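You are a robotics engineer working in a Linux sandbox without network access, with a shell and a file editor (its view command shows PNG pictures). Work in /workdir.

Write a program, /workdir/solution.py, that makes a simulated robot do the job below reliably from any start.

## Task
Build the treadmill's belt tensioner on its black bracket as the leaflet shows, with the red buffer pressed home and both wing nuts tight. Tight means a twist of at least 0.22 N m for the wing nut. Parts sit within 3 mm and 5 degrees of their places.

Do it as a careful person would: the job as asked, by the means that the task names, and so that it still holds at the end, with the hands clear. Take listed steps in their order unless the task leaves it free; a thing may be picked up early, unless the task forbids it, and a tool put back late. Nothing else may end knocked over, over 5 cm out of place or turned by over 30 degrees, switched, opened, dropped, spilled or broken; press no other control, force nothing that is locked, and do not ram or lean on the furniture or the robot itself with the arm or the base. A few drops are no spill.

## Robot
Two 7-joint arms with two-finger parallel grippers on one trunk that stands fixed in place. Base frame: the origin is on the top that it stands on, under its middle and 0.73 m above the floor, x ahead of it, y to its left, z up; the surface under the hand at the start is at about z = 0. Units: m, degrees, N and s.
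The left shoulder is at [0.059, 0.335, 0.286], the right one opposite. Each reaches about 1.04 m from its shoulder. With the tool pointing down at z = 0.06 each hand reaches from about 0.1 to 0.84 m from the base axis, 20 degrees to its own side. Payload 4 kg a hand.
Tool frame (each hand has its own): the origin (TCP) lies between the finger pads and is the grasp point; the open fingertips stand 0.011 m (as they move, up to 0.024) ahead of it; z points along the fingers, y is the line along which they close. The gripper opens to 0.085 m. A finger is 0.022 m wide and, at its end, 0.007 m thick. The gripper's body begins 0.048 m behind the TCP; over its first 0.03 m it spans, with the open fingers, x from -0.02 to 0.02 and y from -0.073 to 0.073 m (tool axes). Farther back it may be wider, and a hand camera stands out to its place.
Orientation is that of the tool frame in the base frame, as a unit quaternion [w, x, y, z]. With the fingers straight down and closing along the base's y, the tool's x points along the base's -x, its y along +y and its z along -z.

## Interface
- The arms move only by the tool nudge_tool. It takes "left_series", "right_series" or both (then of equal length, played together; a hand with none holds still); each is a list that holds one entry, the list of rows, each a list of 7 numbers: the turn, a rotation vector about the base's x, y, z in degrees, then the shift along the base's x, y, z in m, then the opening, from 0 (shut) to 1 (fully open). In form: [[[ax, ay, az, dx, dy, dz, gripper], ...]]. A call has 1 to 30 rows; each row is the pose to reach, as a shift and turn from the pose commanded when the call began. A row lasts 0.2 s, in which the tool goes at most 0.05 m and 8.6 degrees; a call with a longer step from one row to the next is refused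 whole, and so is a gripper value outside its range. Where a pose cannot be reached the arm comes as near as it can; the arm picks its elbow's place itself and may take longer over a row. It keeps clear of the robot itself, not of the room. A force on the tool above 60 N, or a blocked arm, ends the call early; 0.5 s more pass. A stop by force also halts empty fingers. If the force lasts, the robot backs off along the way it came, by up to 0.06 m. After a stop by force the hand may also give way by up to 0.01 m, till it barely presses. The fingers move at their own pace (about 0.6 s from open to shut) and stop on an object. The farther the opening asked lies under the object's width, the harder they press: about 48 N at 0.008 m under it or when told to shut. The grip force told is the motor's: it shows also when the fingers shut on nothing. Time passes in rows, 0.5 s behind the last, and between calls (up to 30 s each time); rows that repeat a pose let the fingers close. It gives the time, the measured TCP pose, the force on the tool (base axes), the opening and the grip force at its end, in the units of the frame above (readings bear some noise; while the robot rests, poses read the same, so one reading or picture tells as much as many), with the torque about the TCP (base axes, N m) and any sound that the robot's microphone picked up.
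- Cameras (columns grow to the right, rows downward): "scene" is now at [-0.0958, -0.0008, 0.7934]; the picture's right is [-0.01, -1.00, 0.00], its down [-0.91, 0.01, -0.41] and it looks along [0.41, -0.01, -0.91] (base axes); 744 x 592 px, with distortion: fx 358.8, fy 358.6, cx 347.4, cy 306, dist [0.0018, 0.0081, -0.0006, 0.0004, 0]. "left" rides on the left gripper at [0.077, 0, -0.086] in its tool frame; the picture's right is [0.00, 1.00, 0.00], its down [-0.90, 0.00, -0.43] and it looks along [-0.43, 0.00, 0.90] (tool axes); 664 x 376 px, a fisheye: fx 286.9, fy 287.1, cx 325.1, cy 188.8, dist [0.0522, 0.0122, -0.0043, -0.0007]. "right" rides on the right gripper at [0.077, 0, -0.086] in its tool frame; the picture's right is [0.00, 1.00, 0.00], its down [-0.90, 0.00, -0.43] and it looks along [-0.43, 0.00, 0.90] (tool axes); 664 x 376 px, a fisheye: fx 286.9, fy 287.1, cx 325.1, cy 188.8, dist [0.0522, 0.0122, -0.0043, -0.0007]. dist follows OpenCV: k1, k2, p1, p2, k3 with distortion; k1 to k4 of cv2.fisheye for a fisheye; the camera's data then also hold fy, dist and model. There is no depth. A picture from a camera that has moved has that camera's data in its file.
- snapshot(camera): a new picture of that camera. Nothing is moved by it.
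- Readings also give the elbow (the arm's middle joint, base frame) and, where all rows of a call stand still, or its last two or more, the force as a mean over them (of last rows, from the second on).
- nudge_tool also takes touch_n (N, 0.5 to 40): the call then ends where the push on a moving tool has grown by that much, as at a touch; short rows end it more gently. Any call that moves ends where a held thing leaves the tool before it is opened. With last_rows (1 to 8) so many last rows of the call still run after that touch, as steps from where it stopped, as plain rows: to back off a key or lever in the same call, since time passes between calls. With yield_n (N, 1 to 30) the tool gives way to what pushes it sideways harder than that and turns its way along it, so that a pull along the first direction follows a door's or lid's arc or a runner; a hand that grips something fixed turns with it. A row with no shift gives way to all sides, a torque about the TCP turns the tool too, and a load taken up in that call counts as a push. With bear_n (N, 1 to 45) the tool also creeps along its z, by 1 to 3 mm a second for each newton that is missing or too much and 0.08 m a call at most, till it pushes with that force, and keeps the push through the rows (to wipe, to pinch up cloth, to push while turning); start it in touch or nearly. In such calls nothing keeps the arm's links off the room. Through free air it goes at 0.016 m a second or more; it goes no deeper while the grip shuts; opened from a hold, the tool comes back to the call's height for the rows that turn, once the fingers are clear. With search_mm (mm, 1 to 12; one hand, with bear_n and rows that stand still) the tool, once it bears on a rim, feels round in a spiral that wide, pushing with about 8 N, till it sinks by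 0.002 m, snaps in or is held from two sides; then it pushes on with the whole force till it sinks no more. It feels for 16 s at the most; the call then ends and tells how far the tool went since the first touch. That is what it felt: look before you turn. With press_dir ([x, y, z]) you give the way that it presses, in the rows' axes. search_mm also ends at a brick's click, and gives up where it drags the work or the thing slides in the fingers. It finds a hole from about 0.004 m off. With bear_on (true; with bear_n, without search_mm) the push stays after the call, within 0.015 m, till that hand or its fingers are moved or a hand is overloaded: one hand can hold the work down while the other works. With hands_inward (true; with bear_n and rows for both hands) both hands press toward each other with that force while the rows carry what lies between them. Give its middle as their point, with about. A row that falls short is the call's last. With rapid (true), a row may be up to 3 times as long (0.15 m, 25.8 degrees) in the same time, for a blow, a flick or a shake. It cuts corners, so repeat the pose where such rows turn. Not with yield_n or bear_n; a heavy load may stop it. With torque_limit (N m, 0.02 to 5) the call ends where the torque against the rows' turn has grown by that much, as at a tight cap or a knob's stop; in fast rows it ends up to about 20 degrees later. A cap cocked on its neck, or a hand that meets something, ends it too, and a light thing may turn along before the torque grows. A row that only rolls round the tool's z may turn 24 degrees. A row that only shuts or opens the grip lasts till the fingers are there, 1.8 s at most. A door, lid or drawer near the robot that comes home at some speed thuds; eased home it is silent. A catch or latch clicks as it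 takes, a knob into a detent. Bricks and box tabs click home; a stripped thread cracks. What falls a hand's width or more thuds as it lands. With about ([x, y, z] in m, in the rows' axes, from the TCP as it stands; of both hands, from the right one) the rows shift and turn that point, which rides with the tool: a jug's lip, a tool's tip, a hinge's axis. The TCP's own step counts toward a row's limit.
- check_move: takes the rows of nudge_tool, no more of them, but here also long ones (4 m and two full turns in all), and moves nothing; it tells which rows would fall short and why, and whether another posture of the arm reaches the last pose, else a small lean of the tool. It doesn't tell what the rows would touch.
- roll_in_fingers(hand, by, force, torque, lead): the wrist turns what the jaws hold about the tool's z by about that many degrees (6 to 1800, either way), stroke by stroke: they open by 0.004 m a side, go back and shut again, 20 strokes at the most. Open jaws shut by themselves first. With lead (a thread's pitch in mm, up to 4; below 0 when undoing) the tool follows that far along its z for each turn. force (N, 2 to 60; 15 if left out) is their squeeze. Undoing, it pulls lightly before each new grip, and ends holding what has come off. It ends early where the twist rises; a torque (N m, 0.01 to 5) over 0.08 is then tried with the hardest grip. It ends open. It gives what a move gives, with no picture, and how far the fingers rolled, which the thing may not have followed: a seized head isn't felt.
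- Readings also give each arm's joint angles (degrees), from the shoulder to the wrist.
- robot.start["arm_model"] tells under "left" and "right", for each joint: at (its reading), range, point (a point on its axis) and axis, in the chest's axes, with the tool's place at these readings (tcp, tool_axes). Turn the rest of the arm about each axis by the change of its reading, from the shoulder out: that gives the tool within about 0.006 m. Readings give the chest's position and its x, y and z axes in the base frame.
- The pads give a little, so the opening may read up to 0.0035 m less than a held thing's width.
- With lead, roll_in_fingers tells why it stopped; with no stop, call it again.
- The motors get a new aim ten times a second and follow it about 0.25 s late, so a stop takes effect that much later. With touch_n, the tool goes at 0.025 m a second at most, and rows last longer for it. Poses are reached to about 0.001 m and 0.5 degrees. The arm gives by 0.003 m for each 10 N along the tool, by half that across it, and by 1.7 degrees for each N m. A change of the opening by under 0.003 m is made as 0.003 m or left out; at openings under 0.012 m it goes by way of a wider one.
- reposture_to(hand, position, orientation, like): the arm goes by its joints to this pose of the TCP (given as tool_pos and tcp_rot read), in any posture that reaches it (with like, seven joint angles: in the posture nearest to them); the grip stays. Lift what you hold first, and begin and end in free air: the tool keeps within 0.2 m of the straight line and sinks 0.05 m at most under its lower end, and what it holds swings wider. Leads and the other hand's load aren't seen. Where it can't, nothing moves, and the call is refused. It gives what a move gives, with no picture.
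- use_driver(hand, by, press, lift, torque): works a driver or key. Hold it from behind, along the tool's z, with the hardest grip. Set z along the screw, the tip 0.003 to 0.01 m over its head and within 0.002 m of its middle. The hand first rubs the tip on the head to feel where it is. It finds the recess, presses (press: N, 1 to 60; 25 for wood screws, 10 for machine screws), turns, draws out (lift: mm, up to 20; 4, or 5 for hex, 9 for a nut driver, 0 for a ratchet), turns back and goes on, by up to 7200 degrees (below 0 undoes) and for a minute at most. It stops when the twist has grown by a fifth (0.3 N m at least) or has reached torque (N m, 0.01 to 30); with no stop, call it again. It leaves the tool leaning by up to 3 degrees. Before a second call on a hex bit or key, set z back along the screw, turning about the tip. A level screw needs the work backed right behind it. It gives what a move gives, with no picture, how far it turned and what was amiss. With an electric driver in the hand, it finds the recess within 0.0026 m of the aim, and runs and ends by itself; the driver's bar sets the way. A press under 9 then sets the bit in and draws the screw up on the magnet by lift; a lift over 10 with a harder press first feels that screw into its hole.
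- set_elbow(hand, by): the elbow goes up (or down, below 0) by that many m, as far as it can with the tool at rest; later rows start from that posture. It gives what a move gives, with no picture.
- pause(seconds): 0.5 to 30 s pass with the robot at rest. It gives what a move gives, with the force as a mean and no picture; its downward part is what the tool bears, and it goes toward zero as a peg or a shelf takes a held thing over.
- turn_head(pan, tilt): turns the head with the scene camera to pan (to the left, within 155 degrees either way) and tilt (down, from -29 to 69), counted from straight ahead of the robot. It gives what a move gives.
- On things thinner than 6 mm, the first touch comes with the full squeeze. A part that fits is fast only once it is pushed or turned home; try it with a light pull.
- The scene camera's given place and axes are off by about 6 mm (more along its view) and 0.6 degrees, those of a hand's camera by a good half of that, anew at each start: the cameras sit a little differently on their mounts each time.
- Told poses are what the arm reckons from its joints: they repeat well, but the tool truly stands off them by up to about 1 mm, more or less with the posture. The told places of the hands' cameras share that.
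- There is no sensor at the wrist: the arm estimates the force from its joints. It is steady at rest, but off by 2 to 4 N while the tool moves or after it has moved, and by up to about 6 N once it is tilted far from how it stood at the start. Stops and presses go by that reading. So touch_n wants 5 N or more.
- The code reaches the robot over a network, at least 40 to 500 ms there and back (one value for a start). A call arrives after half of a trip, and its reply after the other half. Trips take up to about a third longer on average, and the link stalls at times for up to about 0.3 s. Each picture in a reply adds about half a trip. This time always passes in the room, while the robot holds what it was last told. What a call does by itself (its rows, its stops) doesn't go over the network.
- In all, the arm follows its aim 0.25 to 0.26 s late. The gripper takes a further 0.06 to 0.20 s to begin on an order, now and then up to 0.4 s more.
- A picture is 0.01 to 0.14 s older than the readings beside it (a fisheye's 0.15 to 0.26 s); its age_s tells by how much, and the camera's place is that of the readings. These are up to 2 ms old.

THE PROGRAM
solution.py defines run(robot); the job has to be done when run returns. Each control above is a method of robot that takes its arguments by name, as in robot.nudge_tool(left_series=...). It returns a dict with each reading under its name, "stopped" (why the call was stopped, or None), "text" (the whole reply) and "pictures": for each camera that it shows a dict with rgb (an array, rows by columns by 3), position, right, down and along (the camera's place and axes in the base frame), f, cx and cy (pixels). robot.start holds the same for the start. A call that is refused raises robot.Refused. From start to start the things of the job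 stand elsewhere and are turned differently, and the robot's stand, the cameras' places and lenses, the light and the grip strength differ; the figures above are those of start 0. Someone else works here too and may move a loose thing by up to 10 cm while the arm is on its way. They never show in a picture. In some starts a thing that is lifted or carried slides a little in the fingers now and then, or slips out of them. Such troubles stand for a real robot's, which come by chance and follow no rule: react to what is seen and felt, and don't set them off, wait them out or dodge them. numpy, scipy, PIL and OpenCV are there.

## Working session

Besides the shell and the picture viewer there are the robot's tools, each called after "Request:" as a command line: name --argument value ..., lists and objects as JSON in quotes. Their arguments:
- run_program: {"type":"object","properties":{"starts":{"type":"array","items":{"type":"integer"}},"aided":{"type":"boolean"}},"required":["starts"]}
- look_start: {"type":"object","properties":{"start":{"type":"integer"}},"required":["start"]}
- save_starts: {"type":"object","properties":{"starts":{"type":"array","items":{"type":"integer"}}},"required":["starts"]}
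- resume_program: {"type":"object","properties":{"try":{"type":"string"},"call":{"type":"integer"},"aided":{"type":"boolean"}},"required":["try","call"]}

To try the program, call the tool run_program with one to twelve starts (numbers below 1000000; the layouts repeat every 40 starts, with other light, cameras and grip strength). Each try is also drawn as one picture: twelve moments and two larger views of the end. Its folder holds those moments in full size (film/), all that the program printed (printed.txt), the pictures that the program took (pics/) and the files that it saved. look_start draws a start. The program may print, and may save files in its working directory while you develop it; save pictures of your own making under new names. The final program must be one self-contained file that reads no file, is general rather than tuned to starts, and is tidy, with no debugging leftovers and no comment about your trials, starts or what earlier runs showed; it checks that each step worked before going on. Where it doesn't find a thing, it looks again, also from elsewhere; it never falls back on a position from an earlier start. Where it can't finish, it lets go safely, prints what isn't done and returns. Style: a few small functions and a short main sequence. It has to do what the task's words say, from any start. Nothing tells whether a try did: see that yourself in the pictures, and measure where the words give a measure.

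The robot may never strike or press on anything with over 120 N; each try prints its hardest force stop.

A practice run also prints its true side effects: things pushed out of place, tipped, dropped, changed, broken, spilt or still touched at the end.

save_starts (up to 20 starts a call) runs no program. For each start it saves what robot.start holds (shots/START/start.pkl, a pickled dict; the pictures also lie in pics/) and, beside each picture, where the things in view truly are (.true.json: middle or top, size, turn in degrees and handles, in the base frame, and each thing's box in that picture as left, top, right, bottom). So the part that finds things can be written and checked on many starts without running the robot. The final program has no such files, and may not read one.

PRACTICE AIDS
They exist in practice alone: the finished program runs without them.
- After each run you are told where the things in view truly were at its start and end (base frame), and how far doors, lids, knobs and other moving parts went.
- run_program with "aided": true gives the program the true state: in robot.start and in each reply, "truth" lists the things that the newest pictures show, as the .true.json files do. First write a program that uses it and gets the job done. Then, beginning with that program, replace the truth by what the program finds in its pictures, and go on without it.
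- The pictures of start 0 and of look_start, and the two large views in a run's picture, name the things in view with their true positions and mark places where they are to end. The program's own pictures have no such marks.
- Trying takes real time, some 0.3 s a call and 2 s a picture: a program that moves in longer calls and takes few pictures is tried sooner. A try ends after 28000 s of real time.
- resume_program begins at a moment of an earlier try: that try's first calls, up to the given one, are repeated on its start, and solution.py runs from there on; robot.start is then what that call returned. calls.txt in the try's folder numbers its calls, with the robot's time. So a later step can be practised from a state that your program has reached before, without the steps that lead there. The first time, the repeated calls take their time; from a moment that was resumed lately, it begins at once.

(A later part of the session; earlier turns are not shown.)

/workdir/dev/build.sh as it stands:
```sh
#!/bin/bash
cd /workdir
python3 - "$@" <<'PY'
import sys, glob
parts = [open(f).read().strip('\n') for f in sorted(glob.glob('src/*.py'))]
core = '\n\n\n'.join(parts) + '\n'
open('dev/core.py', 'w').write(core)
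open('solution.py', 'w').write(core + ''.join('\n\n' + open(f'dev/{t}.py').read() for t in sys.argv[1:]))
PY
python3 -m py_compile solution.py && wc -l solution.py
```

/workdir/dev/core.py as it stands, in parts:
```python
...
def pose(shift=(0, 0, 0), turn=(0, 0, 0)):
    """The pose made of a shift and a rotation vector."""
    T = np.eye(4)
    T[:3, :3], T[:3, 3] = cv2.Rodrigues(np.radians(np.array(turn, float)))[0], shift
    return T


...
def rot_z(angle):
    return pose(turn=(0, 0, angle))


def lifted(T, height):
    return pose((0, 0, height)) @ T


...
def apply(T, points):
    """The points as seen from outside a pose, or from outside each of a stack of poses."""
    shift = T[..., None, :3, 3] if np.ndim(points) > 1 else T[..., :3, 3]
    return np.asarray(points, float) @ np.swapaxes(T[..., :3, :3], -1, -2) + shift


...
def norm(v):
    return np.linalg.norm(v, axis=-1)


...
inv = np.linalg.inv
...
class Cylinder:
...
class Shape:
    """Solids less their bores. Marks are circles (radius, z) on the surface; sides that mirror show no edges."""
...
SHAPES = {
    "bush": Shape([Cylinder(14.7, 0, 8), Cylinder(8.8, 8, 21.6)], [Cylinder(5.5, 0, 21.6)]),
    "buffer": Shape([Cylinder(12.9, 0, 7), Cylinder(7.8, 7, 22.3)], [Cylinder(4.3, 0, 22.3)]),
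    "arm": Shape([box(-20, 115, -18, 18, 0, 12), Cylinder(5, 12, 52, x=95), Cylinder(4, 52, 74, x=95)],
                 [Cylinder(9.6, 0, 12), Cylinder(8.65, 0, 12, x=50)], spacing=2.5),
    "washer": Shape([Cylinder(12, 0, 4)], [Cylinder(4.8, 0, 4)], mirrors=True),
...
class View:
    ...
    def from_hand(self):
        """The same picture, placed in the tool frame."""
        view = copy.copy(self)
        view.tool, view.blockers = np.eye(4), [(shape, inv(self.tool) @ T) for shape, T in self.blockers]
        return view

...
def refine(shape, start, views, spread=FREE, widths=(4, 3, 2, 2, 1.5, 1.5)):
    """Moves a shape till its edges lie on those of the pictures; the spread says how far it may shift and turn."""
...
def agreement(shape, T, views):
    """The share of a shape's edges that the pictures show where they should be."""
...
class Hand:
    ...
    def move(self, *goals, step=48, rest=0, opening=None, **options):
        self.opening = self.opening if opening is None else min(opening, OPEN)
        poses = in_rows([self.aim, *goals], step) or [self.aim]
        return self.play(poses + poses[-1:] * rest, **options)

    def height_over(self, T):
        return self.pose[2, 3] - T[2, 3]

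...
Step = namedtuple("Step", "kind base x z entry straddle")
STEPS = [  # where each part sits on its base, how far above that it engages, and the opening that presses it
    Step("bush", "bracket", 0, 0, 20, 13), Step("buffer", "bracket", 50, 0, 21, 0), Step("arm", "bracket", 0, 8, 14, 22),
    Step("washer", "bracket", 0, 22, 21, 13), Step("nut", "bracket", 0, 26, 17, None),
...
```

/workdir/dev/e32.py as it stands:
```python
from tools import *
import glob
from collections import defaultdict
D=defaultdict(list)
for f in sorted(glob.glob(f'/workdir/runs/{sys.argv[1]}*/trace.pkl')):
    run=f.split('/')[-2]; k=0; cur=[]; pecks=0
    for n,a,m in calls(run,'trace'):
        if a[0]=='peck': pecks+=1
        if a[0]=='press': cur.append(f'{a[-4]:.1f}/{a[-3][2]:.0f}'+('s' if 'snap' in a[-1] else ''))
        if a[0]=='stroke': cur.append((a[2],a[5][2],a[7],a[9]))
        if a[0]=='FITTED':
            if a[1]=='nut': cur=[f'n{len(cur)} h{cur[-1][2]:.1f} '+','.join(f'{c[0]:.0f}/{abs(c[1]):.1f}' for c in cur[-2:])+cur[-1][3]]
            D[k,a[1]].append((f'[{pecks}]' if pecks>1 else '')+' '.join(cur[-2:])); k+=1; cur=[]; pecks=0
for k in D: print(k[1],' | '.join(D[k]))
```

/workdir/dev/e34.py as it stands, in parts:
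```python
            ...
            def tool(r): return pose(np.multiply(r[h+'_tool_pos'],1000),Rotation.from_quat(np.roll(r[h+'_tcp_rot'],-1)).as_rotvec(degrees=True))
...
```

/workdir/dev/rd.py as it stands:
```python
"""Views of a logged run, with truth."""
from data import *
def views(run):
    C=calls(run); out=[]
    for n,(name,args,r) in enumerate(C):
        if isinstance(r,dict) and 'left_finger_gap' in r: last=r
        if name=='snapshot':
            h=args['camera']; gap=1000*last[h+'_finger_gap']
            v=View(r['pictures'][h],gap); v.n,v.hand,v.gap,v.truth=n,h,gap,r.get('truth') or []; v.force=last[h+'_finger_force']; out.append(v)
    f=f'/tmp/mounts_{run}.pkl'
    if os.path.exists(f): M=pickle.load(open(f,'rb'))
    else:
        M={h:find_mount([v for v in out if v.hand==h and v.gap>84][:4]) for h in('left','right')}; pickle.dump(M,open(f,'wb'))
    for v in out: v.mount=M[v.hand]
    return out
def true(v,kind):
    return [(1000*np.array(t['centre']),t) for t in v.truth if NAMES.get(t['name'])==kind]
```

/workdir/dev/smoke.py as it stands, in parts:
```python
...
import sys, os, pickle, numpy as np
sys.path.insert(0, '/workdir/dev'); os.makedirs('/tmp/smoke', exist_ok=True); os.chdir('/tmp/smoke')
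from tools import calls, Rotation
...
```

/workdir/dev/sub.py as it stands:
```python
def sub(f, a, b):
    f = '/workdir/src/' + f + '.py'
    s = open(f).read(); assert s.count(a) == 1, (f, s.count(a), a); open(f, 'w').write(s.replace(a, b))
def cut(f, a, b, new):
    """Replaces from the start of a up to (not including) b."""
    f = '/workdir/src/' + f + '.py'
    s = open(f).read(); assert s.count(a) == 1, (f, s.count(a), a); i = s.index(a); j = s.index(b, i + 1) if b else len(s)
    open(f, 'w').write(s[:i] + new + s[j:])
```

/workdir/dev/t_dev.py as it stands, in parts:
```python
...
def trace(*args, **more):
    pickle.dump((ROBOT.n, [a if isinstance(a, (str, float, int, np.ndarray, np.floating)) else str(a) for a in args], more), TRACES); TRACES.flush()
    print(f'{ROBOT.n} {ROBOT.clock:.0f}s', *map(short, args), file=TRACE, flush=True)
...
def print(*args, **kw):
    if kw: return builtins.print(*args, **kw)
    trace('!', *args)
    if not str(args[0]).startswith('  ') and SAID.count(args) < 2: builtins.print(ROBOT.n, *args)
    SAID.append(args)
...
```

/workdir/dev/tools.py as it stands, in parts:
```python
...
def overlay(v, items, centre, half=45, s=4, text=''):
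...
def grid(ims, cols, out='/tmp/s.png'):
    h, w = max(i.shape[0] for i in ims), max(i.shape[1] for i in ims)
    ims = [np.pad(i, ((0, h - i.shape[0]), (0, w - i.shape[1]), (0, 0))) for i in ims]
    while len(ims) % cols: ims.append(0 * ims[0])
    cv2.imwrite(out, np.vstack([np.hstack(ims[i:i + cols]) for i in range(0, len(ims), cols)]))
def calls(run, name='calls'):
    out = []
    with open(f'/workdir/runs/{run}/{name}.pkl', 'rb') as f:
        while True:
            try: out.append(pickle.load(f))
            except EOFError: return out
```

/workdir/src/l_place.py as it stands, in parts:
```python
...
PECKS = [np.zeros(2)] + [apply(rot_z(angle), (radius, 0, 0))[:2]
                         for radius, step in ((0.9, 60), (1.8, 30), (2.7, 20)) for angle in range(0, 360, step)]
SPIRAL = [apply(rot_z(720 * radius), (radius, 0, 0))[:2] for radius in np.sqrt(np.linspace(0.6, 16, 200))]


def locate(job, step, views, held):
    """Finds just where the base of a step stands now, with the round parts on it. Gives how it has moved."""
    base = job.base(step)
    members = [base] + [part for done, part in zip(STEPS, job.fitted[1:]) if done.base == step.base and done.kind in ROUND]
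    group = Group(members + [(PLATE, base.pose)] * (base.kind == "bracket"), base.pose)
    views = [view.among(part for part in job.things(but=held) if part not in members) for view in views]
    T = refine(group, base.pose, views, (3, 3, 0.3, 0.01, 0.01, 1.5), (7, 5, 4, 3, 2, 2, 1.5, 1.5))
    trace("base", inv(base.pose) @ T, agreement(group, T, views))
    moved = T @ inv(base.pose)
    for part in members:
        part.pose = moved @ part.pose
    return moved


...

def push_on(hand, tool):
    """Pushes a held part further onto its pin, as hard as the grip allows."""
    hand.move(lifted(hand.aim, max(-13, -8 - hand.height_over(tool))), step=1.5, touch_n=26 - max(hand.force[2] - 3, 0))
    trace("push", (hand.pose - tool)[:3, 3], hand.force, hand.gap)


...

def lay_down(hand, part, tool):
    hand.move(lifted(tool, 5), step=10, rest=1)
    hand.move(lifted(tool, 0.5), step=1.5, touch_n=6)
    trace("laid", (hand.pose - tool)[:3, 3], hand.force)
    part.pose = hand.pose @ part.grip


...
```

Request:
run_program --starts '[180,162,125,128,136,192]' --aided true

```text
start 180: the program ran to its end; ended at 447 s after 285 calls; force stops 0; side effects: none; picture: runs/023_start180/film.png
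truly, at the start (base frame, m): pivot bush middle [0.143, 0.083, 0.02], turned -14.0 degrees; swing arm middle [0.268, 0.188, 0.05], turned -166.0 degrees; thick washer middle [0.33, 0.1, 0.019], turned -90.0 degrees; axle spacer middle [0.131, -0.177, 0.015], turned -73.0 degrees; ball bearing middle [0.17, -0.27, 0.022], turned -90.0 degrees; idler pulley middle [0.051, -0.122, 0.014], turned -23.0 degrees; ball bearing middle [0.335, -0.27, 0.022], turned -90.0 degrees; thick washer middle [0.33, -0.195, 0.019], turned -90.0 degrees; belt guide middle [0.189, -0.362, 0.04], turned -72.0 degrees; stop buffer middle [0.008, 0.149, 0.012], turned -20.0 degrees; wing nut middle [0.43, -0.039, 0.017], turned -87.0 degrees; wing nut middle [0.373, -0.063, 0.017], turned -88.0 degrees; tensioner leaflet middle [0.55, 0.15, 0.133], turned -90.0 degrees; peg middle [0.54, -0.35, 0.008], turned -6.0 degrees; peg tin middle [0.56, -0.26, 0.02], turned -90.0 degrees; peg middle [0.545, -0.405, 0.008], turned 5.0 degrees
truly, at the end (base frame, m): pivot bush middle [0.201, 0.005, 0.028], turned 6.0 degrees; swing arm middle [0.201, -0.042, 0.062], turned -90.0 degrees; thick washer middle [0.33, 0.1, 0.019], turned -90.0 degrees; axle spacer middle [0.131, -0.177, 0.015], turned -73.0 degrees; ball bearing middle [0.17, -0.27, 0.022], turned -90.0 degrees; idler pulley middle [0.051, -0.122, 0.014], turned -23.0 degrees; ball bearing middle [0.335, -0.27, 0.022], turned -90.0 degrees; thick washer middle [0.33, -0.195, 0.019], turned -90.0 degrees; belt guide middle [0.189, -0.362, 0.04], turned -72.0 degrees; stop buffer middle [0.201, -0.045, 0.029], turned -53.0 degrees; wing nut middle [0.43, -0.036, 0.017], turned -87.0 degrees; wing nut middle [0.373, -0.061, 0.017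], turned -88.0 degrees; teal t-shirt middle [0.482, -0.728, 0.022], its own corners (two of the hem, then the upper outer ends) [[0.524, -0.748, 0.001], [0.489, -0.714, 0.022], [0.566, -0.795, 0.003], [0.514, -0.654, 0.001]], the middle of its top edge [0.382, -0.806, 0.004], 24% lying open; serviette middle [0.04, -0.823, 0.017], its own corners [[0.043, -0.754, 0.003], [-0.029, -0.81, 0.001], [0.02, -0.959, 0.001], [0.12, -0.82, 0.001]], 34% lying open
285 Not done: washer, nut, spacer, bearing, pulley, bearing, washer, nut, guide

start 162: the program ran to its end; ended at 831 s after 533 calls; force stops 0; side effects: none; picture: runs/023_start162/film.png
truly, at the start (base frame, m): pivot bush middle [0.122, 0.01, 0.011], turned -103.0 degrees; swing arm middle [0.302, 0.349, 0.046], turned -144.0 degrees; thick washer middle [0.38, 0.2, 0.019], turned -90.0 degrees; axle spacer middle [0.243, -0.11, 0.015], turned -101.0 degrees; ball bearing middle [0.22, -0.17, 0.022], turned -90.0 degrees; idler pulley middle [0.099, -0.138, 0.014], turned 43.0 degrees; ball bearing middle [0.385, -0.17, 0.022], turned -90.0 degrees; thick washer middle [0.38, -0.095, 0.019], turned -90.0 degrees; belt guide middle [0.133, -0.242, 0.009], turned 35.0 degrees; stop buffer middle [0.171, 0.284, 0.016], turned -107.0 degrees; wing nut middle [0.37, 0.095, 0.019], turned -90.0 degrees; wing nut middle [0.419, -0.023, 0.017], turned 178.0 degrees; tensioner leaflet middle [0.6, 0.25, 0.133], turned -90.0 degrees; tensioner parts board middle [0.335, 0.05, 0.011], turned -90.0 degrees; tensioner bracket middle [0.25, 0.05, 0.035], turned -90.0 degrees; peg tin middle [0.61, -0.16, 0.02], turned -90.0 degrees
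truly, at the end (base frame, m): pivot bush middle [0.25, 0.104, 0.028], turned -124.0 degrees; swing arm middle [0.251, 0.056, 0.062], turned -90.0 degrees; thick washer middle [0.38, 0.2, 0.019], turned -90.0 degrees; axle spacer middle [0.243, -0.11, 0.015], turned -101.0 degrees; ball bearing middle [0.22, -0.17, 0.022], turned -90.0 degrees; idler pulley middle [0.099, -0.138, 0.014], turned 43.0 degrees; ball bearing middle [0.385, -0.17, 0.022], turned -90.0 degrees; thick washer middle [0.38, -0.095, 0.019], turned -90.0 degrees; belt guide middle [0.133, -0.242, 0.009], turned 35.0 degrees; stop buffer middle [0.25, 0.054, 0.029], turned 38.0 degrees; wing nut middle [0.37, 0.095, 0.019], turned -90.0 degrees; wing nut middle [0.417, -0.023, 0.017], turned 178.0 degrees; serviette middle [0.09, -0.723, 0.017], its own corners [[0.093, -0.654, 0.003], [0.021, -0.71, 0.001], [0.07, -0.859, 0.001], [0.17, -0.72, 0.001]], 34% lying open; teal t-shirt middle [0.532, -0.628, 0.022], its own corners (two of the hem, then the upper outer ends) [[0.574, -0.648, 0.001], [0.539, -0.614, 0.022], [0.616, -0.695, 0.003], [0.564, -0.554, 0.001]], the middle of its top edge [0.432, -0.706, 0.004], 24% lying open
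39 bush: the bush is no longer where it was
533 Not done: washer, nut, spacer, bearing, pulley, bearing, washer, nut, guide

start 125: the program ran to its end; ended at 632 s after 379 calls; force stops 0; side effects: none; picture: runs/023_start125/film.png
truly, at the start (base frame, m): pivot bush middle [0.151, 0.224, 0.011], turned 84.0 degrees; swing arm middle [0.248, 0.106, 0.046], turned 77.0 degrees; thick washer middle [0.38, 0.05, 0.019], turned -90.0 degrees; axle spacer middle [0.288, -0.256, 0.015], turned -61.0 degrees; ball bearing middle [0.22, -0.32, 0.022], turned -90.0 degrees; idler pulley middle [0.106, -0.077, 0.014], turned -129.0 degrees; ball bearing middle [0.385, -0.32, 0.022], turned -90.0 degrees; thick washer middle [0.38, -0.245, 0.019], turned -90.0 degrees; belt guide middle [0.182, -0.381, 0.04], turned -128.0 degrees; stop buffer middle [0.078, 0.076, 0.012], turned -2.0 degrees; wing nut middle [0.433, -0.003, 0.017], turned 58.0 degrees; wing nut middle [0.457, -0.312, 0.017], turned 107.0 degrees; tensioner leaflet middle [0.602, 0.127, 0.133], turned -90.0 degrees; peg middle [0.59, -0.4, 0.008], turned -6.0 degrees; peg middle [0.595, -0.455, 0.008], turned 5.0 degrees; peg tin middle [0.61, -0.31, 0.02], turned -90.0 degrees
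truly, at the end (base frame, m): pivot bush middle [0.252, -0.048, 0.028], turned 127.0 degrees; swing arm middle [0.252, -0.096, 0.062], turned -91.0 degrees; thick washer middle [0.381, 0.048, 0.019], turned -90.0 degrees; axle spacer middle [0.289, -0.258, 0.015], turned -61.0 degrees; ball bearing middle [0.221, -0.322, 0.022], turned -90.0 degrees; idler pulley middle [0.106, -0.077, 0.014], turned -129.0 degrees; ball bearing middle [0.386, -0.322, 0.022], turned -90.0 degrees; thick washer middle [0.381, -0.247, 0.019], turned -90.0 degrees; belt guide middle [0.183, -0.383, 0.04], turned -128.0 degrees; stop buffer middle [0.252, -0.098, 0.029], turned -43.0 degrees; wing nut middle [0.435, -0.003, 0.017], turned 58.0 degrees; wing nut middle [0.458, -0.312, 0.017], turned 107.0 degrees; teal t-shirt middle [0.532, -0.778, 0.022], its own corners (two of the hem, then the upper outer ends) [[0.574, -0.798, 0.001], [0.539, -0.764, 0.022], [0.616, -0.845, 0.003], [0.564, -0.704, 0.001]], the middle of its top edge [0.432, -0.856, 0.004], 24% lying open; serviette middle [0.09, -0.873, 0.017], its own corners [[0.093, -0.804, 0.003], [0.021, -0.86, 0.001], [0.07, -1.009, 0.001], [0.17, -0.87, 0.001]], 34% lying open
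379 Not done: washer, nut, spacer, bearing, pulley, bearing, washer, nut, guide

start 128: the program ran to its end; ended at 510 s after 327 calls; force stops 0; side effects: none; picture: runs/023_start128/film.png
truly, at the start (base frame, m): pivot bush middle [0.259, -0.182, 0.02], turned -9.0 degrees; swing arm middle [0.137, 0.198, 0.042], turned 160.0 degrees; thick washer middle [0.38, 0.1, 0.019], turned -90.0 degrees; axle spacer middle [0.137, 0.01, 0.006], turned -63.0 degrees; ball bearing middle [0.22, -0.27, 0.022], turned -90.0 degrees; idler pulley middle [0.292, -0.244, 0.023], turned -177.0 degrees; ball bearing middle [0.385, -0.27, 0.022], turned -90.0 degrees; thick washer middle [0.38, -0.195, 0.019], turned -90.0 degrees; belt guide middle [0.223, -0.347, 0.04], turned 28.0 degrees; stop buffer middle [0.129, -0.121, 0.012], turned -90.0 degrees; wing nut middle [0.411, 0.011, 0.017], turned 25.0 degrees; wing nut middle [0.352, -0.139, 0.017], turned -153.0 degrees; teal t-shirt middle [0.532, -0.728, 0.022], its own corners (two of the hem, then the upper outer ends) [[0.574, -0.748, 0.001], [0.539, -0.714, 0.022], [0.616, -0.795, 0.003], [0.564, -0.654, 0.001]], the middle of its top edge [0.432, -0.806, 0.004], 24% lying open; tensioner parts board middle [0.335, -0.05, 0.011], turned -90.0 degrees; tensioner bracket middle [0.25, -0.05, 0.035], turned -90.0 degrees; peg middle [0.595, -0.405, 0.008], turned 5.0 degrees
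truly, at the end (base frame, m): pivot bush middle [0.25, 0.006, 0.028], turned 7.0 degrees; swing arm middle [0.25, -0.041, 0.062], turned -90.0 degrees; thick washer middle [0.38, 0.1, 0.019], turned -90.0 degrees; axle spacer middle [0.137, 0.01, 0.006], turned -63.0 degrees; ball bearing middle [0.22, -0.269, 0.022], turned -90.0 degrees; idler pulley middle [0.292, -0.243, 0.023], turned -177.0 degrees; ball bearing middle [0.385, -0.27, 0.022], turned -90.0 degrees; thick washer middle [0.38, -0.195, 0.019], turned -90.0 degrees; belt guide middle [0.223, -0.346, 0.04], turned 28.0 degrees; stop buffer middle [0.25, -0.043, 0.029], turned -82.0 degrees; wing nut middle [0.409, 0.011, 0.017], turned 25.0 degrees; wing nut middle [0.35, -0.14, 0.017], turned -153.0 degrees; teal t-shirt middle [0.532, -0.728, 0.022], its own corners (two of the hem, then the upper outer ends) [[0.574, -0.748, 0.001], [0.539, -0.714, 0.022], [0.616, -0.795, 0.003], [0.564, -0.654, 0.001]], the middle of its top edge [0.432, -0.806, 0.004], 24% lying open; serviette middle [0.09, -0.823, 0.017], its own corners [[0.093, -0.754, 0.003], [0.021, -0.81, 0.001], [0.07, -0.959, 0.001], [0.17, -0.82, 0.001]], 34% lying open
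327 Not done: washer, nut, spacer, bearing, pulley, bearing, washer, nut, guide

start 136: the program ran to its end; ended at 583 s after 383 calls; force stops 0; side effects: none; picture: runs/023_start136/film.png
truly, at the start (base frame, m): pivot bush middle [0.106, 0.109, 0.011], turned 121.0 degrees; swing arm middle [0.295, 0.133, 0.052], turned -98.0 degrees; thick washer middle [0.38, 0.1, 0.019], turned -90.0 degrees; axle spacer middle [0.126, 0.011, 0.006], turned 0.0 degrees; ball bearing middle [0.22, -0.27, 0.022], turned -90.0 degrees; idler pulley middle [0.1, -0.168, 0.014], turned 52.0 degrees; ball bearing middle [0.385, -0.27, 0.022], turned -90.0 degrees; thick washer middle [0.38, -0.195, 0.019], turned -90.0 degrees; belt guide middle [0.216, -0.394, 0.031], turned -112.0 degrees; stop buffer middle [0.191, 0.25, 0.021], turned 21.0 degrees; wing nut middle [0.401, -0.052, 0.017], turned 87.0 degrees; wing nut middle [0.481, -0.095, 0.017], turned 145.0 degrees; tensioner leaflet middle [0.6, 0.15, 0.133], turned -90.0 degrees; tensioner parts board middle [0.335, -0.05, 0.011], turned -90.0 degrees; tensioner bracket middle [0.25, -0.05, 0.035], turned -90.0 degrees; peg tin middle [0.61, -0.26, 0.02], turned -90.0 degrees
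truly, at the end (base frame, m): pivot bush middle [0.251, 0.007, 0.028], turned 131.0 degrees; swing arm middle [0.251, -0.04, 0.062], turned -91.0 degrees; thick washer middle [0.38, 0.101, 0.019], turned -90.0 degrees; axle spacer middle [0.126, 0.011, 0.006], turned 0.0 degrees; ball bearing middle [0.22, -0.269, 0.022], turned -90.0 degrees; idler pulley middle [0.1, -0.168, 0.014], turned 52.0 degrees; ball bearing middle [0.385, -0.269, 0.022], turned -90.0 degrees; thick washer middle [0.38, -0.194, 0.019], turned -90.0 degrees; belt guide middle [0.216, -0.394, 0.031], turned -112.0 degrees; stop buffer middle [0.251, -0.043, 0.029], turned 0.0 degrees; wing nut middle [0.402, -0.049, 0.017], turned 87.0 degrees; wing nut middle [0.484, -0.096, 0.016], turned 145.0 degrees; teal t-shirt middle [0.532, -0.728, 0.022], its own corners (two of the hem, then the upper outer ends) [[0.574, -0.748, 0.001], [0.539, -0.714, 0.022], [0.616, -0.795, 0.003], [0.564, -0.654, 0.001]], the middle of its top edge [0.432, -0.806, 0.004], 24% lying open; serviette middle [0.09, -0.823, 0.017], its own corners [[0.093, -0.754, 0.003], [0.021, -0.81, 0.001], [0.07, -0.959, 0.001], [0.17, -0.82, 0.001]], 34% lying open
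383 Not done: washer, nut, spacer, bearing, pulley, bearing, washer, nut, guide

start 192: the program ran to its end; ended at 612 s after 346 calls; force stops 0; side effects: none; picture: runs/023_start192/film.png
truly, at the start (base frame, m): pivot bush middle [0.035, 0.246, 0.011], turned 119.0 degrees; swing arm middle [0.258, 0.279, 0.049], turned 89.0 degrees; thick washer middle [0.38, 0.2, 0.019], turned -90.0 degrees; axle spacer middle [0.169, -0.063, 0.006], turned -58.0 degrees; ball bearing middle [0.22, -0.17, 0.022], turned -90.0 degrees; idler pulley middle [0.284, -0.1, 0.023], turned 155.0 degrees; ball bearing middle [0.385, -0.17, 0.022], turned -90.0 degrees; thick washer middle [0.38, -0.095, 0.019], turned -90.0 degrees; belt guide middle [0.315, -0.267, 0.04], turned -150.0 degrees; stop buffer middle [0.151, 0.033, 0.012], turned 143.0 degrees; wing nut middle [0.315, 0.241, 0.017], turned 123.0 degrees; wing nut middle [0.474, -0.013, 0.017], turned -119.0 degrees; tensioner leaflet middle [0.609, 0.245, 0.133], turned -90.0 degrees; peg tin middle [0.61, -0.16, 0.02], turned -90.0 degrees; tensioner parts board middle [0.335, 0.05, 0.011], turned -90.0 degrees; peg middle [0.59, -0.25, 0.008], turned -6.0 degrees
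truly, at the end (base frame, m): pivot bush middle [0.252, 0.105, 0.028], turned -54.0 degrees; swing arm middle [0.251, 0.058, 0.062], turned -91.0 degrees; thick washer middle [0.38, 0.2, 0.019], turned -90.0 degrees; axle spacer middle [0.169, -0.063, 0.006], turned -58.0 degrees; ball bearing middle [0.22, -0.17, 0.022], turned -90.0 degrees; idler pulley middle [0.284, -0.1, 0.023], turned 155.0 degrees; ball bearing middle [0.385, -0.17, 0.022], turned -90.0 degrees; thick washer middle [0.38, -0.095, 0.019], turned -90.0 degrees; belt guide middle [0.315, -0.267, 0.04], turned -150.0 degrees; stop buffer middle [0.251, 0.055, 0.029], turned 128.0 degrees; wing nut middle [0.314, 0.242, 0.017], turned 123.0 degrees; wing nut middle [0.476, -0.011, 0.017], turned -119.0 degrees; serviette middle [0.09, -0.723, 0.017], its own corners [[0.093, -0.654, 0.003], [0.021, -0.71, 0.001], [0.07, -0.859, 0.001], [0.17, -0.72, 0.001]], 34% lying open; teal t-shirt middle [0.532, -0.628, 0.022], its own corners (two of the hem, then the upper outer ends) [[0.574, -0.648, 0.001], [0.539, -0.614, 0.022], [0.616, -0.695, 0.003], [0.564, -0.554, 0.001]], the middle of its top edge [0.432, -0.706, 0.004], 24% lying open
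150 arm: the left hand was stopped on its way
346 Not done: washer, nut, spacer, bearing, pulley, bearing, washer, nut, guide
```

```bash
cd /workdir && for r in runs/023_*; do echo "== $(basename $r)"; awk '$3=="rub"{split($5,p,","); printf "%s ", p[3]} $3=="push"{split($4,p,","); printf "PUSH%s ", p[3]} $3=="TRIAL"{print "->",$4,$5,$6,$7,$8} $3=="FITTED"{print "OK"} $3=="press" && f{printf "P%d:%.1f ", $4,$5} $4=="arm"{f=1}' $r/trace.txt | tail -n +3 | cut -c1-330; done; grep -B2 -A3 "no longer" runs/023_start162/trace.txt | cut -c1-200
```

```text
== 023_start125
16.3 15.7 15.4 15.4 14.9 14.7 14.7 14.7 14.6 14.7 14.7 14.7 14.7 14.7 14.7 14.7 14.7 14.7 14.4 11.7 PUSH8.0 -> 0 0 0 True 22
28.6 23.7 PUSH15.7 15.5 15.5 15.5 15.4 15.3 15.3 15.3 15.2 14.8 14.7 14.6 14.6 14.5 14.4 14.3 14.6 14.7 14.8 14.8 14.6 14.5 14.3 14.5 14.5 14.6 14.7 14.5 14.5 14.4 14.2 14.1 14.4 14.4 14.3 14.3 14.3 14.5 14.4 -> 2 0 0 False 44
14.6 14.5 14.4 14.5 14.5 14.4 14.4 14.4 14.5 14.4 14.3 14.3 14.4 14.4 14.4 14.3 14.2 14.2 14.2 14.3 14.4 14.3 14.2 14.1 14.1 12.1 PUSH6.1 -> 0 -2 0 True 28
27.9 23.5 PUSH15.6 15.5 15.5 15.4 15.4 15.3 15.3 15.3 15.3 15.2 15.2 15.2 15.2 15.2 15.2 15.1 15.0 15.0 15.1 15.1 15.0 14.9 14.7 14.6 14.6 14.7 14.8 14.8 14.8 14.7 14.6 14.5 14.4 14.3 14.4 14.4 14.4 14.4 14.4 -> -1.50 1.50 0.70 False 44
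28.8 28.3 24.2 PUSH11.1 7.5 PUSH6.3 -> 0 0 -1 True 7
27.9 27.7 27.8 27.9 27.9 27.9 28.0 27.8 27.8 27.8 27.9 24.0 PUSH11.0 7.4 PUSH6.3 P1:9.3 P12:8.7 P20:7.6 P24:4.3 P30:1.9 P42:1.7 P40:0.9 OK
== 023_start128
14.3 13.1 PUSH12.9 13.1 13.1 13.1 13.1 13.2 13.2 13.1 13.1 13.2 13.2 13.2 13.1 12.8 12.9 13.0 12.9 12.9 12.9 13.0 10.7 PUSH4.3 -> 0 0 0 True 25
4.1 PUSH1.6 -> 2 0 0 True 3
22.5 18.9 PUSH11.8 11.7 11.6 11.7 11.5 11.4 11.3 11.4 11.3 10.9 10.9 10.9 10.9 10.9 10.7 10.5 10.4 10.4 10.5 10.6 10.5 10.3 9.8 9.7 9.6 9.7 9.7 9.8 9.7 9.5 9.3 9.2 9.1 9.0 9.1 9.1 9.1 8.8 5.6 PUSH0.5 -> 0 -2 0 True 43
42.2 38.6 PUSH25.3 21.6 PUSH11.7 11.7 11.6 11.4 11.3 11.3 11.2 11.4 11.2 11.2 11.1 11.1 11.1 11.0 10.9 10.7 10.6 10.6 10.6 10.6 10.4 10.3 10.2 10.0 9.9 9.9 9.9 9.9 9.8 9.7 9.6 9.5 9.4 9.3 9.3 9.3 9.3 9.3 -> -1.50 1.50 0.70 False 45
4.5 PUSH-1.8 -> 0 0 -1 True 3
-0.5 P1:0.5 P12:0.4 P24:-0.0 OK
== 023_start136
13.9 13.6 13.6 13.6 13.6 13.4 13.4 13.4 13.4 13.4 13.4 13.4 13.4 13.4 13.4 13.4 13.4 13.4 13.6 13.6 13.6 10.7 PUSH7.1 -> 0 0 0 True 24
6.9 PUSH5.5 -> 2 0 0 True 3
14.1 13.9 13.6 13.4 13.4 13.1 12.9 13.0 13.0 12.8 12.7 12.6 12.6 12.7 12.7 12.5 12.2 12.1 12.1 12.2 12.2 12.2 12.0 11.8 11.7 11.7 11.7 11.8 11.7 11.7 11.4 11.2 11.0 11.0 11.0 11.0 11.0 11.0 11.1 10.8 -> 0 -2 0 False 43
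26.1 21.8 PUSH12.1 11.9 11.8 11.7 11.6 10.9 10.4 10.3 10.2 10.1 10.0 10.0 9.9 9.9 9.9 9.8 9.7 9.7 9.8 9.8 9.8 9.7 9.5 9.4 9.4 9.4 9.5 9.5 9.5 9.4 9.2 9.1 9.0 8.9 9.1 9.2 9.3 9.4 9.1 -> -1.50 1.50 0.70 False 44
4.9 PUSH1.7 -> 0 0 -1 True 3
13.4 12.4 11.5 11.4 11.4 11.1 11.1 11.1 11.1 11.0 10.7 10.7 10.7 10.6 10.6 10.4 10.3 10.2 10.2 10.2 10.3 10.2 10.4 10.2 10.1 10.0 9.8 9.9 9.9 9.9 9.8 9.6 9.4 9.3 9.3 9.5 9.5 9.6 9.6 9.4 10.0 PUSH5.1 P2:9.2 P7:6.4 P18:6.2 P29:6.1 P32:2.9 P37:-0.0 OK
== 023_start162
12.7 12.5 12.5 12.1 8.9 PUSH1.3 -> 0 0 0 True 7
13.0 11.7 PUSH-0.0 -> 2 0 0 True 4
2.4 PUSH0.1 -> 0 0 0 True 3
0.5 -> 0 0 0 True 2
20.1 15.7 PUSH2.8 -> 2 0 0 True 4
0.5 -> 0 0 0 True 2
14.8 13.8 12.9 9.0 PUSH1.0 -> 0 0 0 True 6
15.9 11.8 PUSH0.9 -> 0 0 0 True 4
15.8 15.0 14.3 13.8 13.0 8.8 PUSH1.0 -> 0 0 0 True 8
0.7 -> 0 0 0 True 2
-0.4 P0:1.3 P14:1.2 P27:1.0 P41:0.9 OK
== 023_start180
10.1 PUSH5.0 -> 0 0 0 True 3
26.7 26.4 22.3 PUSH9.7 6.1 PUSH1.8 -> 2 0 0 True 7
23.0 22.9 22.9 22.8 22.7 22.8 18.8 PUSH11.4 11.2 11.0 7.8 PUSH0.9 -> 0 -2 0 True 13
21.6 17.5 PUSH10.0 9.8 9.5 9.5 9.4 9.4 9.3 9.3 9.3 9.2 9.1 9.0 9.0 9.0 9.0 8.8 8.7 8.7 8.6 8.7 8.6 8.6 8.2 8.1 8.0 8.0 7.9 7.9 7.9 7.7 7.6 7.4 7.3 7.2 7.1 7.1 7.1 7.1 6.9 -> -1.50 1.50 0.70 False 44
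22.3 18.7 PUSH8.5 -> 0 0 -1 True 4
22.8 22.4 22.1 22.0 18.2 PUSH10.3 10.0 6.3 PUSH-1.8 P1:0.5 P13:0.4 P25:0.0 OK
== 023_start192
8.5 PUSH1.4 -> 0 0 0 True 3
22.6 22.3 22.3 18.7 PUSH5.7 -> 2 0 0 True 6
22.2 18.3 PUSH5.4 -> 0 -2 0 True 4
22.2 21.6 17.6 PUSH10.8 10.6 10.5 10.4 10.4 10.4 10.3 10.2 10.1 10.0 10.0 10.0 9.9 9.8 9.7 9.7 9.7 9.7 9.2 9.1 9.0 8.9 8.9 8.9 8.9 8.9 8.9 8.8 8.7 8.6 8.5 8.5 8.5 8.5 8.5 8.5 8.4 8.3 -> -1.50 1.50 0.70 False 44
9.6 PUSH8.6 -> 0 0 -1 True 3
7.8 PUSH-0.5 P2:2.5 P15:1.9 P29:1.6 P44:1.5 OK
38 88s plan left 11.06 30 lean 0.00 then 0.01 <250.5,104.6,17.0 0.0,-0.0,30.0>
39 88s before grip -0.5,-3.6,0.0 0.08
39 88s ! bush: the bush is no longer where it was
67 125s survey <250.5,104.6,17.0 0.0,-0.0,-90.0> arm [303. 349.  46.] guide [ 134. -242.    9.] pulley [  99. -137.   14.] buffer [171. 284.  17.] bearing [ 220. -170.   21.] bearing [ 385. -170.   21
67 125s fetch bush
74 162s inspect right bush <99.5,83.5,-0.0 0.0,-0.0,65.7> <98.0,83.0,-0.0 0.0,0.0,178.4> 0.83
```

```bash
cd /workdir && export OMP_NUM_THREADS=1 && cat > dev/e43.py <<'EOF'
"""True offsets of the arm's two holes during the rubs of each trial."""
from tools import *
import glob
for f in sorted(glob.glob(f'/workdir/runs/{sys.argv[1]}*/trace.pkl')):
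    run=f.split('/')[-2]; C=calls(run); Tr=calls(run,'trace'); rows=[]; print(run)
    for n,a,m in Tr:
        if a[0]=='plan' and a[3]==36: hand=a[1]
        if a[0]=='held' and a[1]=='arm': G=m['grip']@a[2]
        if a[0]=='rub':
            t={x['name'].split()[-1]:x for x in C[n][2].get('truth') or []}
            if all(k in t for k in('arm','bush','buffer')):
                c={k:1000*np.array(t[k]['centre']) for k in('arm','bush','buffer')}
                rows.append(np.r_[(c['arm']-c['buffer'])[:2]-(0,2.5),(c['arm']-c['bush'])[:2]+(0,47.5),t['arm']['yaw'],t['arm']['tilt'],c['arm'][2],c['bush'][2],a[2][:2],c['buffer'][:2]])
        if a[0]=='TRIAL' and rows:
            R=np.array(rows); rows=[]
            print(' ',a[1:5],hand[0],'gripx',apply(inv(G),(0,0,18))[0].round(),'n',len(R),'first',R[0,:8],'mean',R[:,:8].mean(0).round(1),'sd',R[:,[0,1,8,9,10,11]].std(0).round(1))
EOF
dev/py e43.py 023
```

```text
023_start125
  [0, 0, 0, True] l gripx 15.0 n 20 first [  1.    0.5   1.    0.5 -90.    1.   77.   28. ] mean [  0.9  -0.    0.9   0.5 -90.6   1.5  76.8  28. ] sd [0.3 0.5 0.5 0.4 0.  0. ]
  [2, 0, 0, False] l gripx 15.0 n 40 first [  0.   -2.5   0.   -0.5 -91.    1.   90.   48. ] mean [ -0.2  -0.5  -0.4  -0.2 -90.2   1.1  77.5  34.9] sd [0.5 0.9 0.2 0.3 0.5 0.6]
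  [0, -2, 0, True] l gripx 16.0 n 26 first [ -1.   -0.5   0.   -0.5 -90.    1.   77.   35. ] mean [ -0.8  -0.4  -0.2   0.  -90.3   1.2  76.9  34.1] sd [0.4 0.3 0.2 0.2 0.4 0. ]
  [-1.5, 1.5, 0.7, False] l gripx 15.0 n 40 first [  2.   -0.5   1.   -1.5 -89.    1.   89.   49. ] mean [  1.5   0.6   1.1   0.6 -89.    1.2  77.5  35.6] sd [0.5 0.5 0.5 0.3 0.4 0.3]
  [0, 0, -1, True] l gripx 15.0 n 4 first [ -1.   -1.5  -1.   -0.5 -91.    1.   91.   49. ] mean [ -0.5  -1.8  -0.5  -0.8 -91.    1.   84.   42.8] sd [0.5 1.1 0.3 0.8 0.  0. ]
023_start128
  [0, 0, 0, True] r gripx 15.0 n 22 first [  0.    1.5   0.    1.5 -90.    1.   78.   28. ] mean [ -0.    2.5  -0.3   2.5 -90.    2.   76.9  28. ] sd [0.6 0.9 0.5 1.  0.  0. ]
  [2, 0, 0, True] r gripx 14.0 n 1 first [  1.   -0.5   1.    0.5 -90.    0.   67.   28. ] mean [  1.   -0.5   1.    0.5 -90.    0.   67.   28. ] sd [0. 0. 0. 0. 0. 0.]
  [0, -2, 0, True] r gripx 14.0 n 40 first [ -1.    0.5   0.   -0.5 -90.    1.   86.   48. ] mean [ -0.9   3.6  -0.4   3.2 -90.    4.2  76.3  36. ] sd [0.4 1.1 0.4 0.3 0.5 0. ]
  [-1.5, 1.5, 0.7, False] r gripx 15.0 n 40 first [  2.    2.5   1.    0.5 -89.    0.  105.   71. ] mean [  1.6   4.1   1.4   3.3 -89.    4.7  78.1  39.8] sd [0.6 1.1 0.3 0.4 0.4 0.3]
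  [0, 0, -1, True] r gripx 15.0 n 1 first [  0.    4.5  -1.    3.5 -91.    6.   71.   32. ] mean [  0.    4.5  -1.    3.5 -91.    6.   71.   32. ] sd [0. 0. 0. 0. 0. 0.]
023_start136
  [0, 0, 0, True] r gripx 14.0 n 22 first [  0.    0.5   0.    0.5 -90.    1.   75.   28. ] mean [  0.5   0.2   0.5   0.5 -90.    1.   74.9  28. ] sd [0.5 0.6 0.4 0.3 0.  0.4]
  [2, 0, 0, True] r gripx 14.0 n 1 first [  1.   -0.5   0.   -0.5 -90.    1.   69.   28. ] mean [  1.   -0.5   0.   -0.5 -90.    1.   69.   28. ] sd [0. 0. 0. 0. 0. 0.]
  [0, -2, 0, False] r gripx 13.0 n 40 first [  0.    0.5   0.   -0.5 -90.    1.   77.   36. ] mean [ -0.1   1.9   0.1   1.8 -90.    1.8  76.7  34. ] sd [0.5 0.5 0.4 0.3 0.5 0.4]
  [-1.5, 1.5, 0.7, False] r gripx 13.0 n 40 first [  1.    1.5   1.    0.5 -89.    1.   91.   49. ] mean [  1.4   3.4   1.2   3.2 -89.    3.8  77.6  32.8] sd [0.5 0.8 0.3 0.4 0.  0.5]
  [0, 0, -1, True] r gripx 14.0 n 1 first [ -1.    2.5  -1.    2.5 -91.    3.   72.   28. ] mean [ -1.    2.5  -1.    2.5 -91.    3.   72.   28. ] sd [0. 0. 0. 0. 0. 0.]
023_start162
  [0, 0, 0, True] l gripx -6.0 n 5 first [  0.    2.5   0.    2.5 -90.    1.   77.   28. ] mean [  0.    1.5  -0.6   1.5 -90.2   1.2  76.   28. ] sd [0.  0.6 0.3 0.5 0.  0. ]
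  [2, 0, 0, True] l gripx -7.0 n 2 first [  0.   -0.5   0.   -0.5 -91.    0.   77.   40. ] mean [  0.    0.    0.    0.  -90.5   1.   77.   39.5] sd [0.  0.5 0.  0.2 0.  0. ]
  [0, 0, 0, True] l gripx -6.0 n 1 first [  0.   -0.5   0.   -0.5 -90.    1.   64.   28. ] mean [  0.   -0.5   0.   -0.5 -90.    1.   64.   28. ] sd [0. 0. 0. 0. 0. 0.]
  [0, 0, 0, True] l gripx -6.0 n 1 first [  0.   -0.5   0.   -0.5 -90.    0.   62.   28. ] mean [  0.   -0.5   0.   -0.5 -90.    0.   62.   28. ] sd [0. 0. 0. 0. 0. 0.]
  [2, 0, 0, True] l gripx -7.0 n 2 first [  0.   -1.5   0.   -0.5 -90.    0.   82.   48. ] mean [  0.   -1.5   0.   -0.5 -90.    0.5  79.5  46. ] sd [0.  0.  0.1 0.1 0.  0. ]
  [0, 0, 0, True] l gripx -6.0 n 1 first [  0.   -1.5   0.   -1.5 -90.    1.   62.   28. ] mean [  0.   -1.5   0.   -1.5 -90.    1.   62.   28. ] sd [0. 0. 0. 0. 0. 0.]
  [0, 0, 0, True] l gripx -6.0 n 4 first [ -1.    0.5  -1.    0.5 -90.    2.   78.   42. ] mean [ -0.8   0.5  -0.8   0.8 -90.    2.5  76.2  40.2] sd [0.4 0.  0.2 0.2 0.  0. ]
  [0, 0, 0, True] l gripx -6.0 n 2 first [ -1.   -0.5  -1.   -1.5 -90.    0.   77.   43. ] mean [ -1.   -0.5  -1.   -1.  -90.    0.5  75.   41. ] sd [0.  0.  0.1 0.2 0.  0. ]
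  [0, 0, 0, True] l gripx -6.0 n 6 first [  0.   -0.5   0.   -0.5 -90.    1.   77.   43. ] mean [  0.    0.8   0.    0.7 -90.    2.2  76.3  40.8] sd [0.  0.7 0.3 0.2 0.  0. ]
  [0, 0, 0, True] l gripx -6.0 n 1 first [  0.   -0.5   0.   -0.5 -90.    1.   62.   28. ] mean [  0.   -0.5   0.   -0.5 -90.    1.   62.   28. ] sd [0. 0. 0. 0. 0. 0.]
023_start180
  [0, 0, 0, True] r gripx 15.0 n 1 first [  0.   -0.5   0.   -0.5 -90.    1.   72.   28. ] mean [  0.   -0.5   0.   -0.5 -90.    1.   72.   28. ] sd [0. 0. 0. 0. 0. 0.]
  [2, 0, 0, True] r gripx 16.0 n 4 first [  1.   -2.5   1.   -0.5 -90.    2.   87.   49. ] mean [  0.8  -2.5   0.8  -1.2 -90.    3.   80.5  43. ] sd [0.4 0.  0.2 0.5 0.  0. ]
  [0, -2, 0, True] r gripx 15.0 n 10 first [ -2.   -0.5   0.    0.5 -90.    1.   85.   49. ] mean [ -1.7   0.2  -0.1   0.3 -90.    1.6  81.4  44.7] sd [0.5 1.3 0.4 0.3 0.  0. ]
  [-1.5, 1.5, 0.7, False] r gripx 15.0 n 40 first [  1.    0.5   1.   -0.5 -89.    0.   85.   49. ] mean [  1.7   5.    1.7   4.8 -89.    7.1  76.4  35.1] sd [0.5 1.3 0.4 0.3 0.3 0. ]
  [0, 0, -1, True] r gripx 15.0 n 2 first [  0.    4.5   1.    4.5 -92.    8.   91.   49. ] mean [  0.5   4.5   0.5   4.5 -92.    7.5  89.   47.5] sd [0.5 0.  0.5 0.2 0.  0. ]
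023_start192
  [0, 0, 0, True] l gripx 15.0 n 1 first [  1.    0.5   1.    0.5 -90.    0.   70.   28. ] mean [  1.    0.5   1.    0.5 -90.    0.   70.   28. ] sd [0. 0. 0. 0. 0. 0.]
  [2, 0, 0, True] l gripx 15.0 n 4 first [  0.   -1.5   0.   -0.5 -90.    0.   84.   49. ] mean [  0.5  -1.2   0.5  -0.2 -90.    0.   83.   48.2] sd [0.5 0.4 0.2 0.5 0.  0. ]
  [0, -2, 0, True] l gripx 15.0 n 2 first [ -1.    0.5   1.    0.5 -90.    1.   85.   49. ] mean [ -0.5   0.5   1.    0.5 -90.    1.   83.   47.5] sd [0.5 0.  0.5 0.2 0.  0. ]
  [-1.5, 1.5, 0.7, False] l gripx 15.0 n 40 first [  1.    1.5   1.   -0.5 -89.    0.   84.   49. ] mean [  1.2   5.3   1.2   4.7 -89.    7.6  76.9  36.6] sd [0.6 1.2 0.2 0.2 0.4 0. ]
  [0, 0, -1, True] l gripx 15.0 n 1 first [  0.    5.5   0.    4.5 -92.    8.   77.   36. ] mean [  0.    5.5   0.    4.5 -92.    8.   77.   36. ] sd [0. 0. 0. 0. 0. 0.]
```

```bash
cd /workdir && export OMP_NUM_THREADS=1 && cat > /tmp/p.py <<'EOF'
import sys; sys.path.insert(0,'/workdir/dev')
from sub import *
cut('l_place','def push_on(','def lay_down','''def wiggle(hand, part):
    """Bears on a held part while turning it to and fro about its pin, so that a second hole finds its pin, too."""
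    pressed = lifted(hand.aim @ part.grip, -5)
    hand.move(*(pressed @ rot_z(angle) @ inv(part.grip) for angle in (0, 1, 2, 2, 1, 0, -1, -2, -2, -1, 0)), rest=1)
    trace("wiggle", hand.pose[2, 3] - hand.aim[2, 3], hand.force, hand.torque)


def insert(hand, part, tool, engaged):
    """Lowers a held part onto its pin, and feels round till the hand gets below a height. Tells whether it did."""
    hand.move(lifted(tool, (hand.aim - tool)[2, 3] - 21), step=10, rest=1)
    for shift in PECKS:
        target = pose((*shift, -1)) @ tool
        if shift.any():
            hand.move(lifted(target, hand.height_over(target) + 2.5), rest=1)
        hand.move(target, step=2, touch_n=7)
        trace("peck", shift, (hand.pose - tool)[:3, 3], hand.force, hand.gap, engaged - tool[2, 3])
        if part.kind == "arm" and hand.pose[2, 3] > engaged:
            wiggle(hand, part)
        part.pose, high = hand.pose @ part.grip, hand.height_over(tool)
        if part.kind != "nut" and high > 2 and hand.pose[2, 3] < engaged + 4 * (part.kind == "arm"):
            hand.move(lifted(target, max(high - 13, -8)), step=1.5, touch_n=26 - np.clip(hand.force[2] - 3, 0, 15))
            trace("push", (hand.pose - tool)[:3, 3], hand.force, hand.gap)
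        if hand.pose[2, 3] < engaged:
            return True
    hand.move(lifted(hand.aim, 14), step=10)
    return False


''')
cut('l_place','SPIRAL = ','\n\ndef locate','')
sub('i_plan','Step("arm", "bracket", 0, 8, 14, 22)','Step("arm", "bracket", 0, 8, 11.5, 22)')
EOF
python3 /tmp/p.py && dev/build.sh t_log t_dev && sed -n 1,8p src/l_place.py && dev/py e32.py 022 | cut -c1-220 && cat > dev/e44.py <<'EOF'
"""Held bearing: which depth of the seal fits best, and where the fit then lies."""
from rd import *
import glob
D={}
for f in sorted(glob.glob('/workdir/runs/022*/trace.pkl')):
    run=f.split('/')[-2]; V=views(run); Tr=calls(run,'trace')
    for n,a,m in Tr:
        if a[0]=='held' and a[1]=='bearing':
            v=next(v for v in V if v.n==n); vs=[v.from_hand()]; G=m['grip']
            ts=true(v,'bearing'); t=min((t[0] for t in ts),key=lambda t:norm(t-v.tool[:3,3])); t=apply(inv(v.tool),t)
            for name,S in {'now':SHAPES['bearing'],**{f'marks{d}':Shape([Cylinder(14.5,0,9)],[Cylinder(5.6,0,9)],list(product((7.5,12.7),(d,9-d)))) for d in()},
                 'outer':Shape([Cylinder(14.5,0,9)],mirrors=True),'bore':Shape([Cylinder(5.6,0,9)],mirrors=True),'m7.5':Shape([Cylinder(7.5,0,9)],mirrors=True),'m12.7':Shape([Cylinder(12.7,0,9)],mirrors=True)}.items():
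                T=refine(S,G@a[2],vs,(1.5,.3,.01,.01,.01,.01)) if 1 else 0
                D.setdefault(name,[]).append(np.r_[apply(T,S.middle)-t,agreement(S,T,vs),(apply(G,S.middle)-t)])
            last=overlay(vs[0],[(SHAPES['bearing'],G@a[2])],apply(G,(0,0,4.5)),half=50,s=5)
            D.setdefault('ims',[]).append(last)
grid(D.pop('ims')[:3],3)
for k in D: A=np.array(D[k]); print(k,len(A),A.mean(0),A.std(0)[:3])
EOF
dev/py e44.py
```

```text
1621 solution.py
# ------------------------------------------------------------------------------------------ placing parts

PECKS = [np.zeros(2)] + [apply(rot_z(angle), (radius, 0, 0))[:2]
                         for radius, step in ((0.9, 60), (1.8, 30), (2.7, 20)) for angle in range(0, 360, step)]


def locate(job, step, views, held):
    """Finds just where the base of a step stands now, with the round parts on it. Gives how it has moved."""
bush 0.6/1 | 1.0/3 0.8/16 | 0.0/-1 | 0.5/1 | 0.7/1 | 0.6/2 | 0.7/1 | 0.0/0 | 0.4/2 | 0.9/2 | 0.8/2
buffer 2.0/22 1.1/32s | 1.6/3s | [2]1.7/21 0.7/29s | 2.2/14 1.1/25s | 1.8/4s | 2.6/28 1.9/36s | 1.2/1 | 1.7/33 0.6/40s | 1.7/26 0.8/35s | [6]2.3/22 1.2/31s | 2.1/31 1.2/41s
arm [5]1.0/15 0.5/26 | [6]4.1/16 0.4/17 | 0.4/13 0.3/26 | 0.9/26 0.8/38 | [18]2.1/19 0.4/23 | [4]0.5/2 0.4/18 | [7]0.5/12 0.5/24 | [7]1.2/17 0.7/29 | [6]0.8/3 0.5/16
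washer 0.5/2 | 0.2/6 | -0.0/2 | 0.9/2 | 0.3/6 | 0.5/1 | 0.1/3 | 0.4/-2 | 0.4/2
nut [5]n14 h-0.6 125/0.1,5/0.0 | n14 h-0.6 130/0.3,6/0.3 | [5]n14 h-0.6 125/0.2,4/0.2 | [4]n14 h-0.6 125/0.0,4/0.0 | [4]n14 h-0.7 44/0.3,3/0.2 | n14 h-0.6 130/0.0,3/0.2 | [12]n15 h-0.6 124/0.1,12/0.1 | n14 h-0.6 123/0.3,
spacer 0.8/1 | 0.7/-1 | 0.0/2 | 0.9/10 | 1.0/2 0.7/9 | 0.8/1 | 1.1/3 0.8/15 | 1.1/-1 0.8/10 | -0.0/5
bearing 2.0/28 1.2/38 | [6]1.7/27 0.4/36 | 3.0/27 -0.1/32 | 0.9/41 0.8/46 | 2.3/30 0.8/37 | 4.9/13 0.6/15 | 1.4/34 1.3/44 | 1.9/21 0.6/31 | [2]3.5/17 -0.1/19
pulley 1.0/34 0.8/46 | [17]1.0/1 0.9/13 | 0.1/9 | 1.1/37 1.0/44 | [2]1.0/16 0.7/22 | 1.0/12 0.8/24 | [3]1.5/40 1.4/46 | [7]1.0/21 -0.7/26 | [2]-0.2/-0
bearing 2.2/29 0.4/35 | 4.4/12 0.6/16 | 4.4/26 -0.1/27 | 4.1/24 0.8/29 | 4.0/20 0.7/24 | 1.5/16 0.2/25 | 3.2/11 0.3/16 | 1.7/24 0.1/31 | 5.0/25 0.3/29
washer [3]0.0/2 | 0.1/4 | 0.1/1 | 0.2/2 | 0.5/3 | 0.1/1 | 0.5/3 | -0.3/5 | 0.0/1
nut [4]n14 h0.4 122/0.2,1/0.0 | n14 h0.2 105/0.1,12/0.1 | n14 h0.4 125/0.1,0/0.1 | [10]n14 h0.1 123/0.2,2/0.3 | n14 h0.4 113/0.1,1/0.1 | n14 h0.4 101/0.1,9/0.0 | n14 h0.4 111/0.6,1/0.4 | [5]n14 h0.1 115/0.1,2/0.1 | n14 h
guide 0.5/2 | 0.5/-0 | 0.0/7 | [4]1.1/42 1.1/47 | 0.8/7 | 0.8/-1 | 1.3/45 1.3/46 | 0.8/-2 | -0.5/5
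now 18 [ 0.55 -0.15  0.01  0.75  0.74 -0.05 -0.02] [0.59 0.66 0.42]
outer 18 [ 0.46 -0.15  0.01  0.69  0.74 -0.05 -0.02] [0.56 0.68 0.42]
bore 18 [ 0.59 -0.14  0.01  0.64  0.76 -0.05 -0.02] [0.75 0.7  0.43]
m7.5 18 [ 0.64 -0.11  0.01  0.77  0.75 -0.05 -0.02] [0.59 0.66 0.43]
m12.7 18 [ 0.59 -0.19  0.01  0.73  0.74 -0.05 -0.02] [0.68 0.66 0.43]
```

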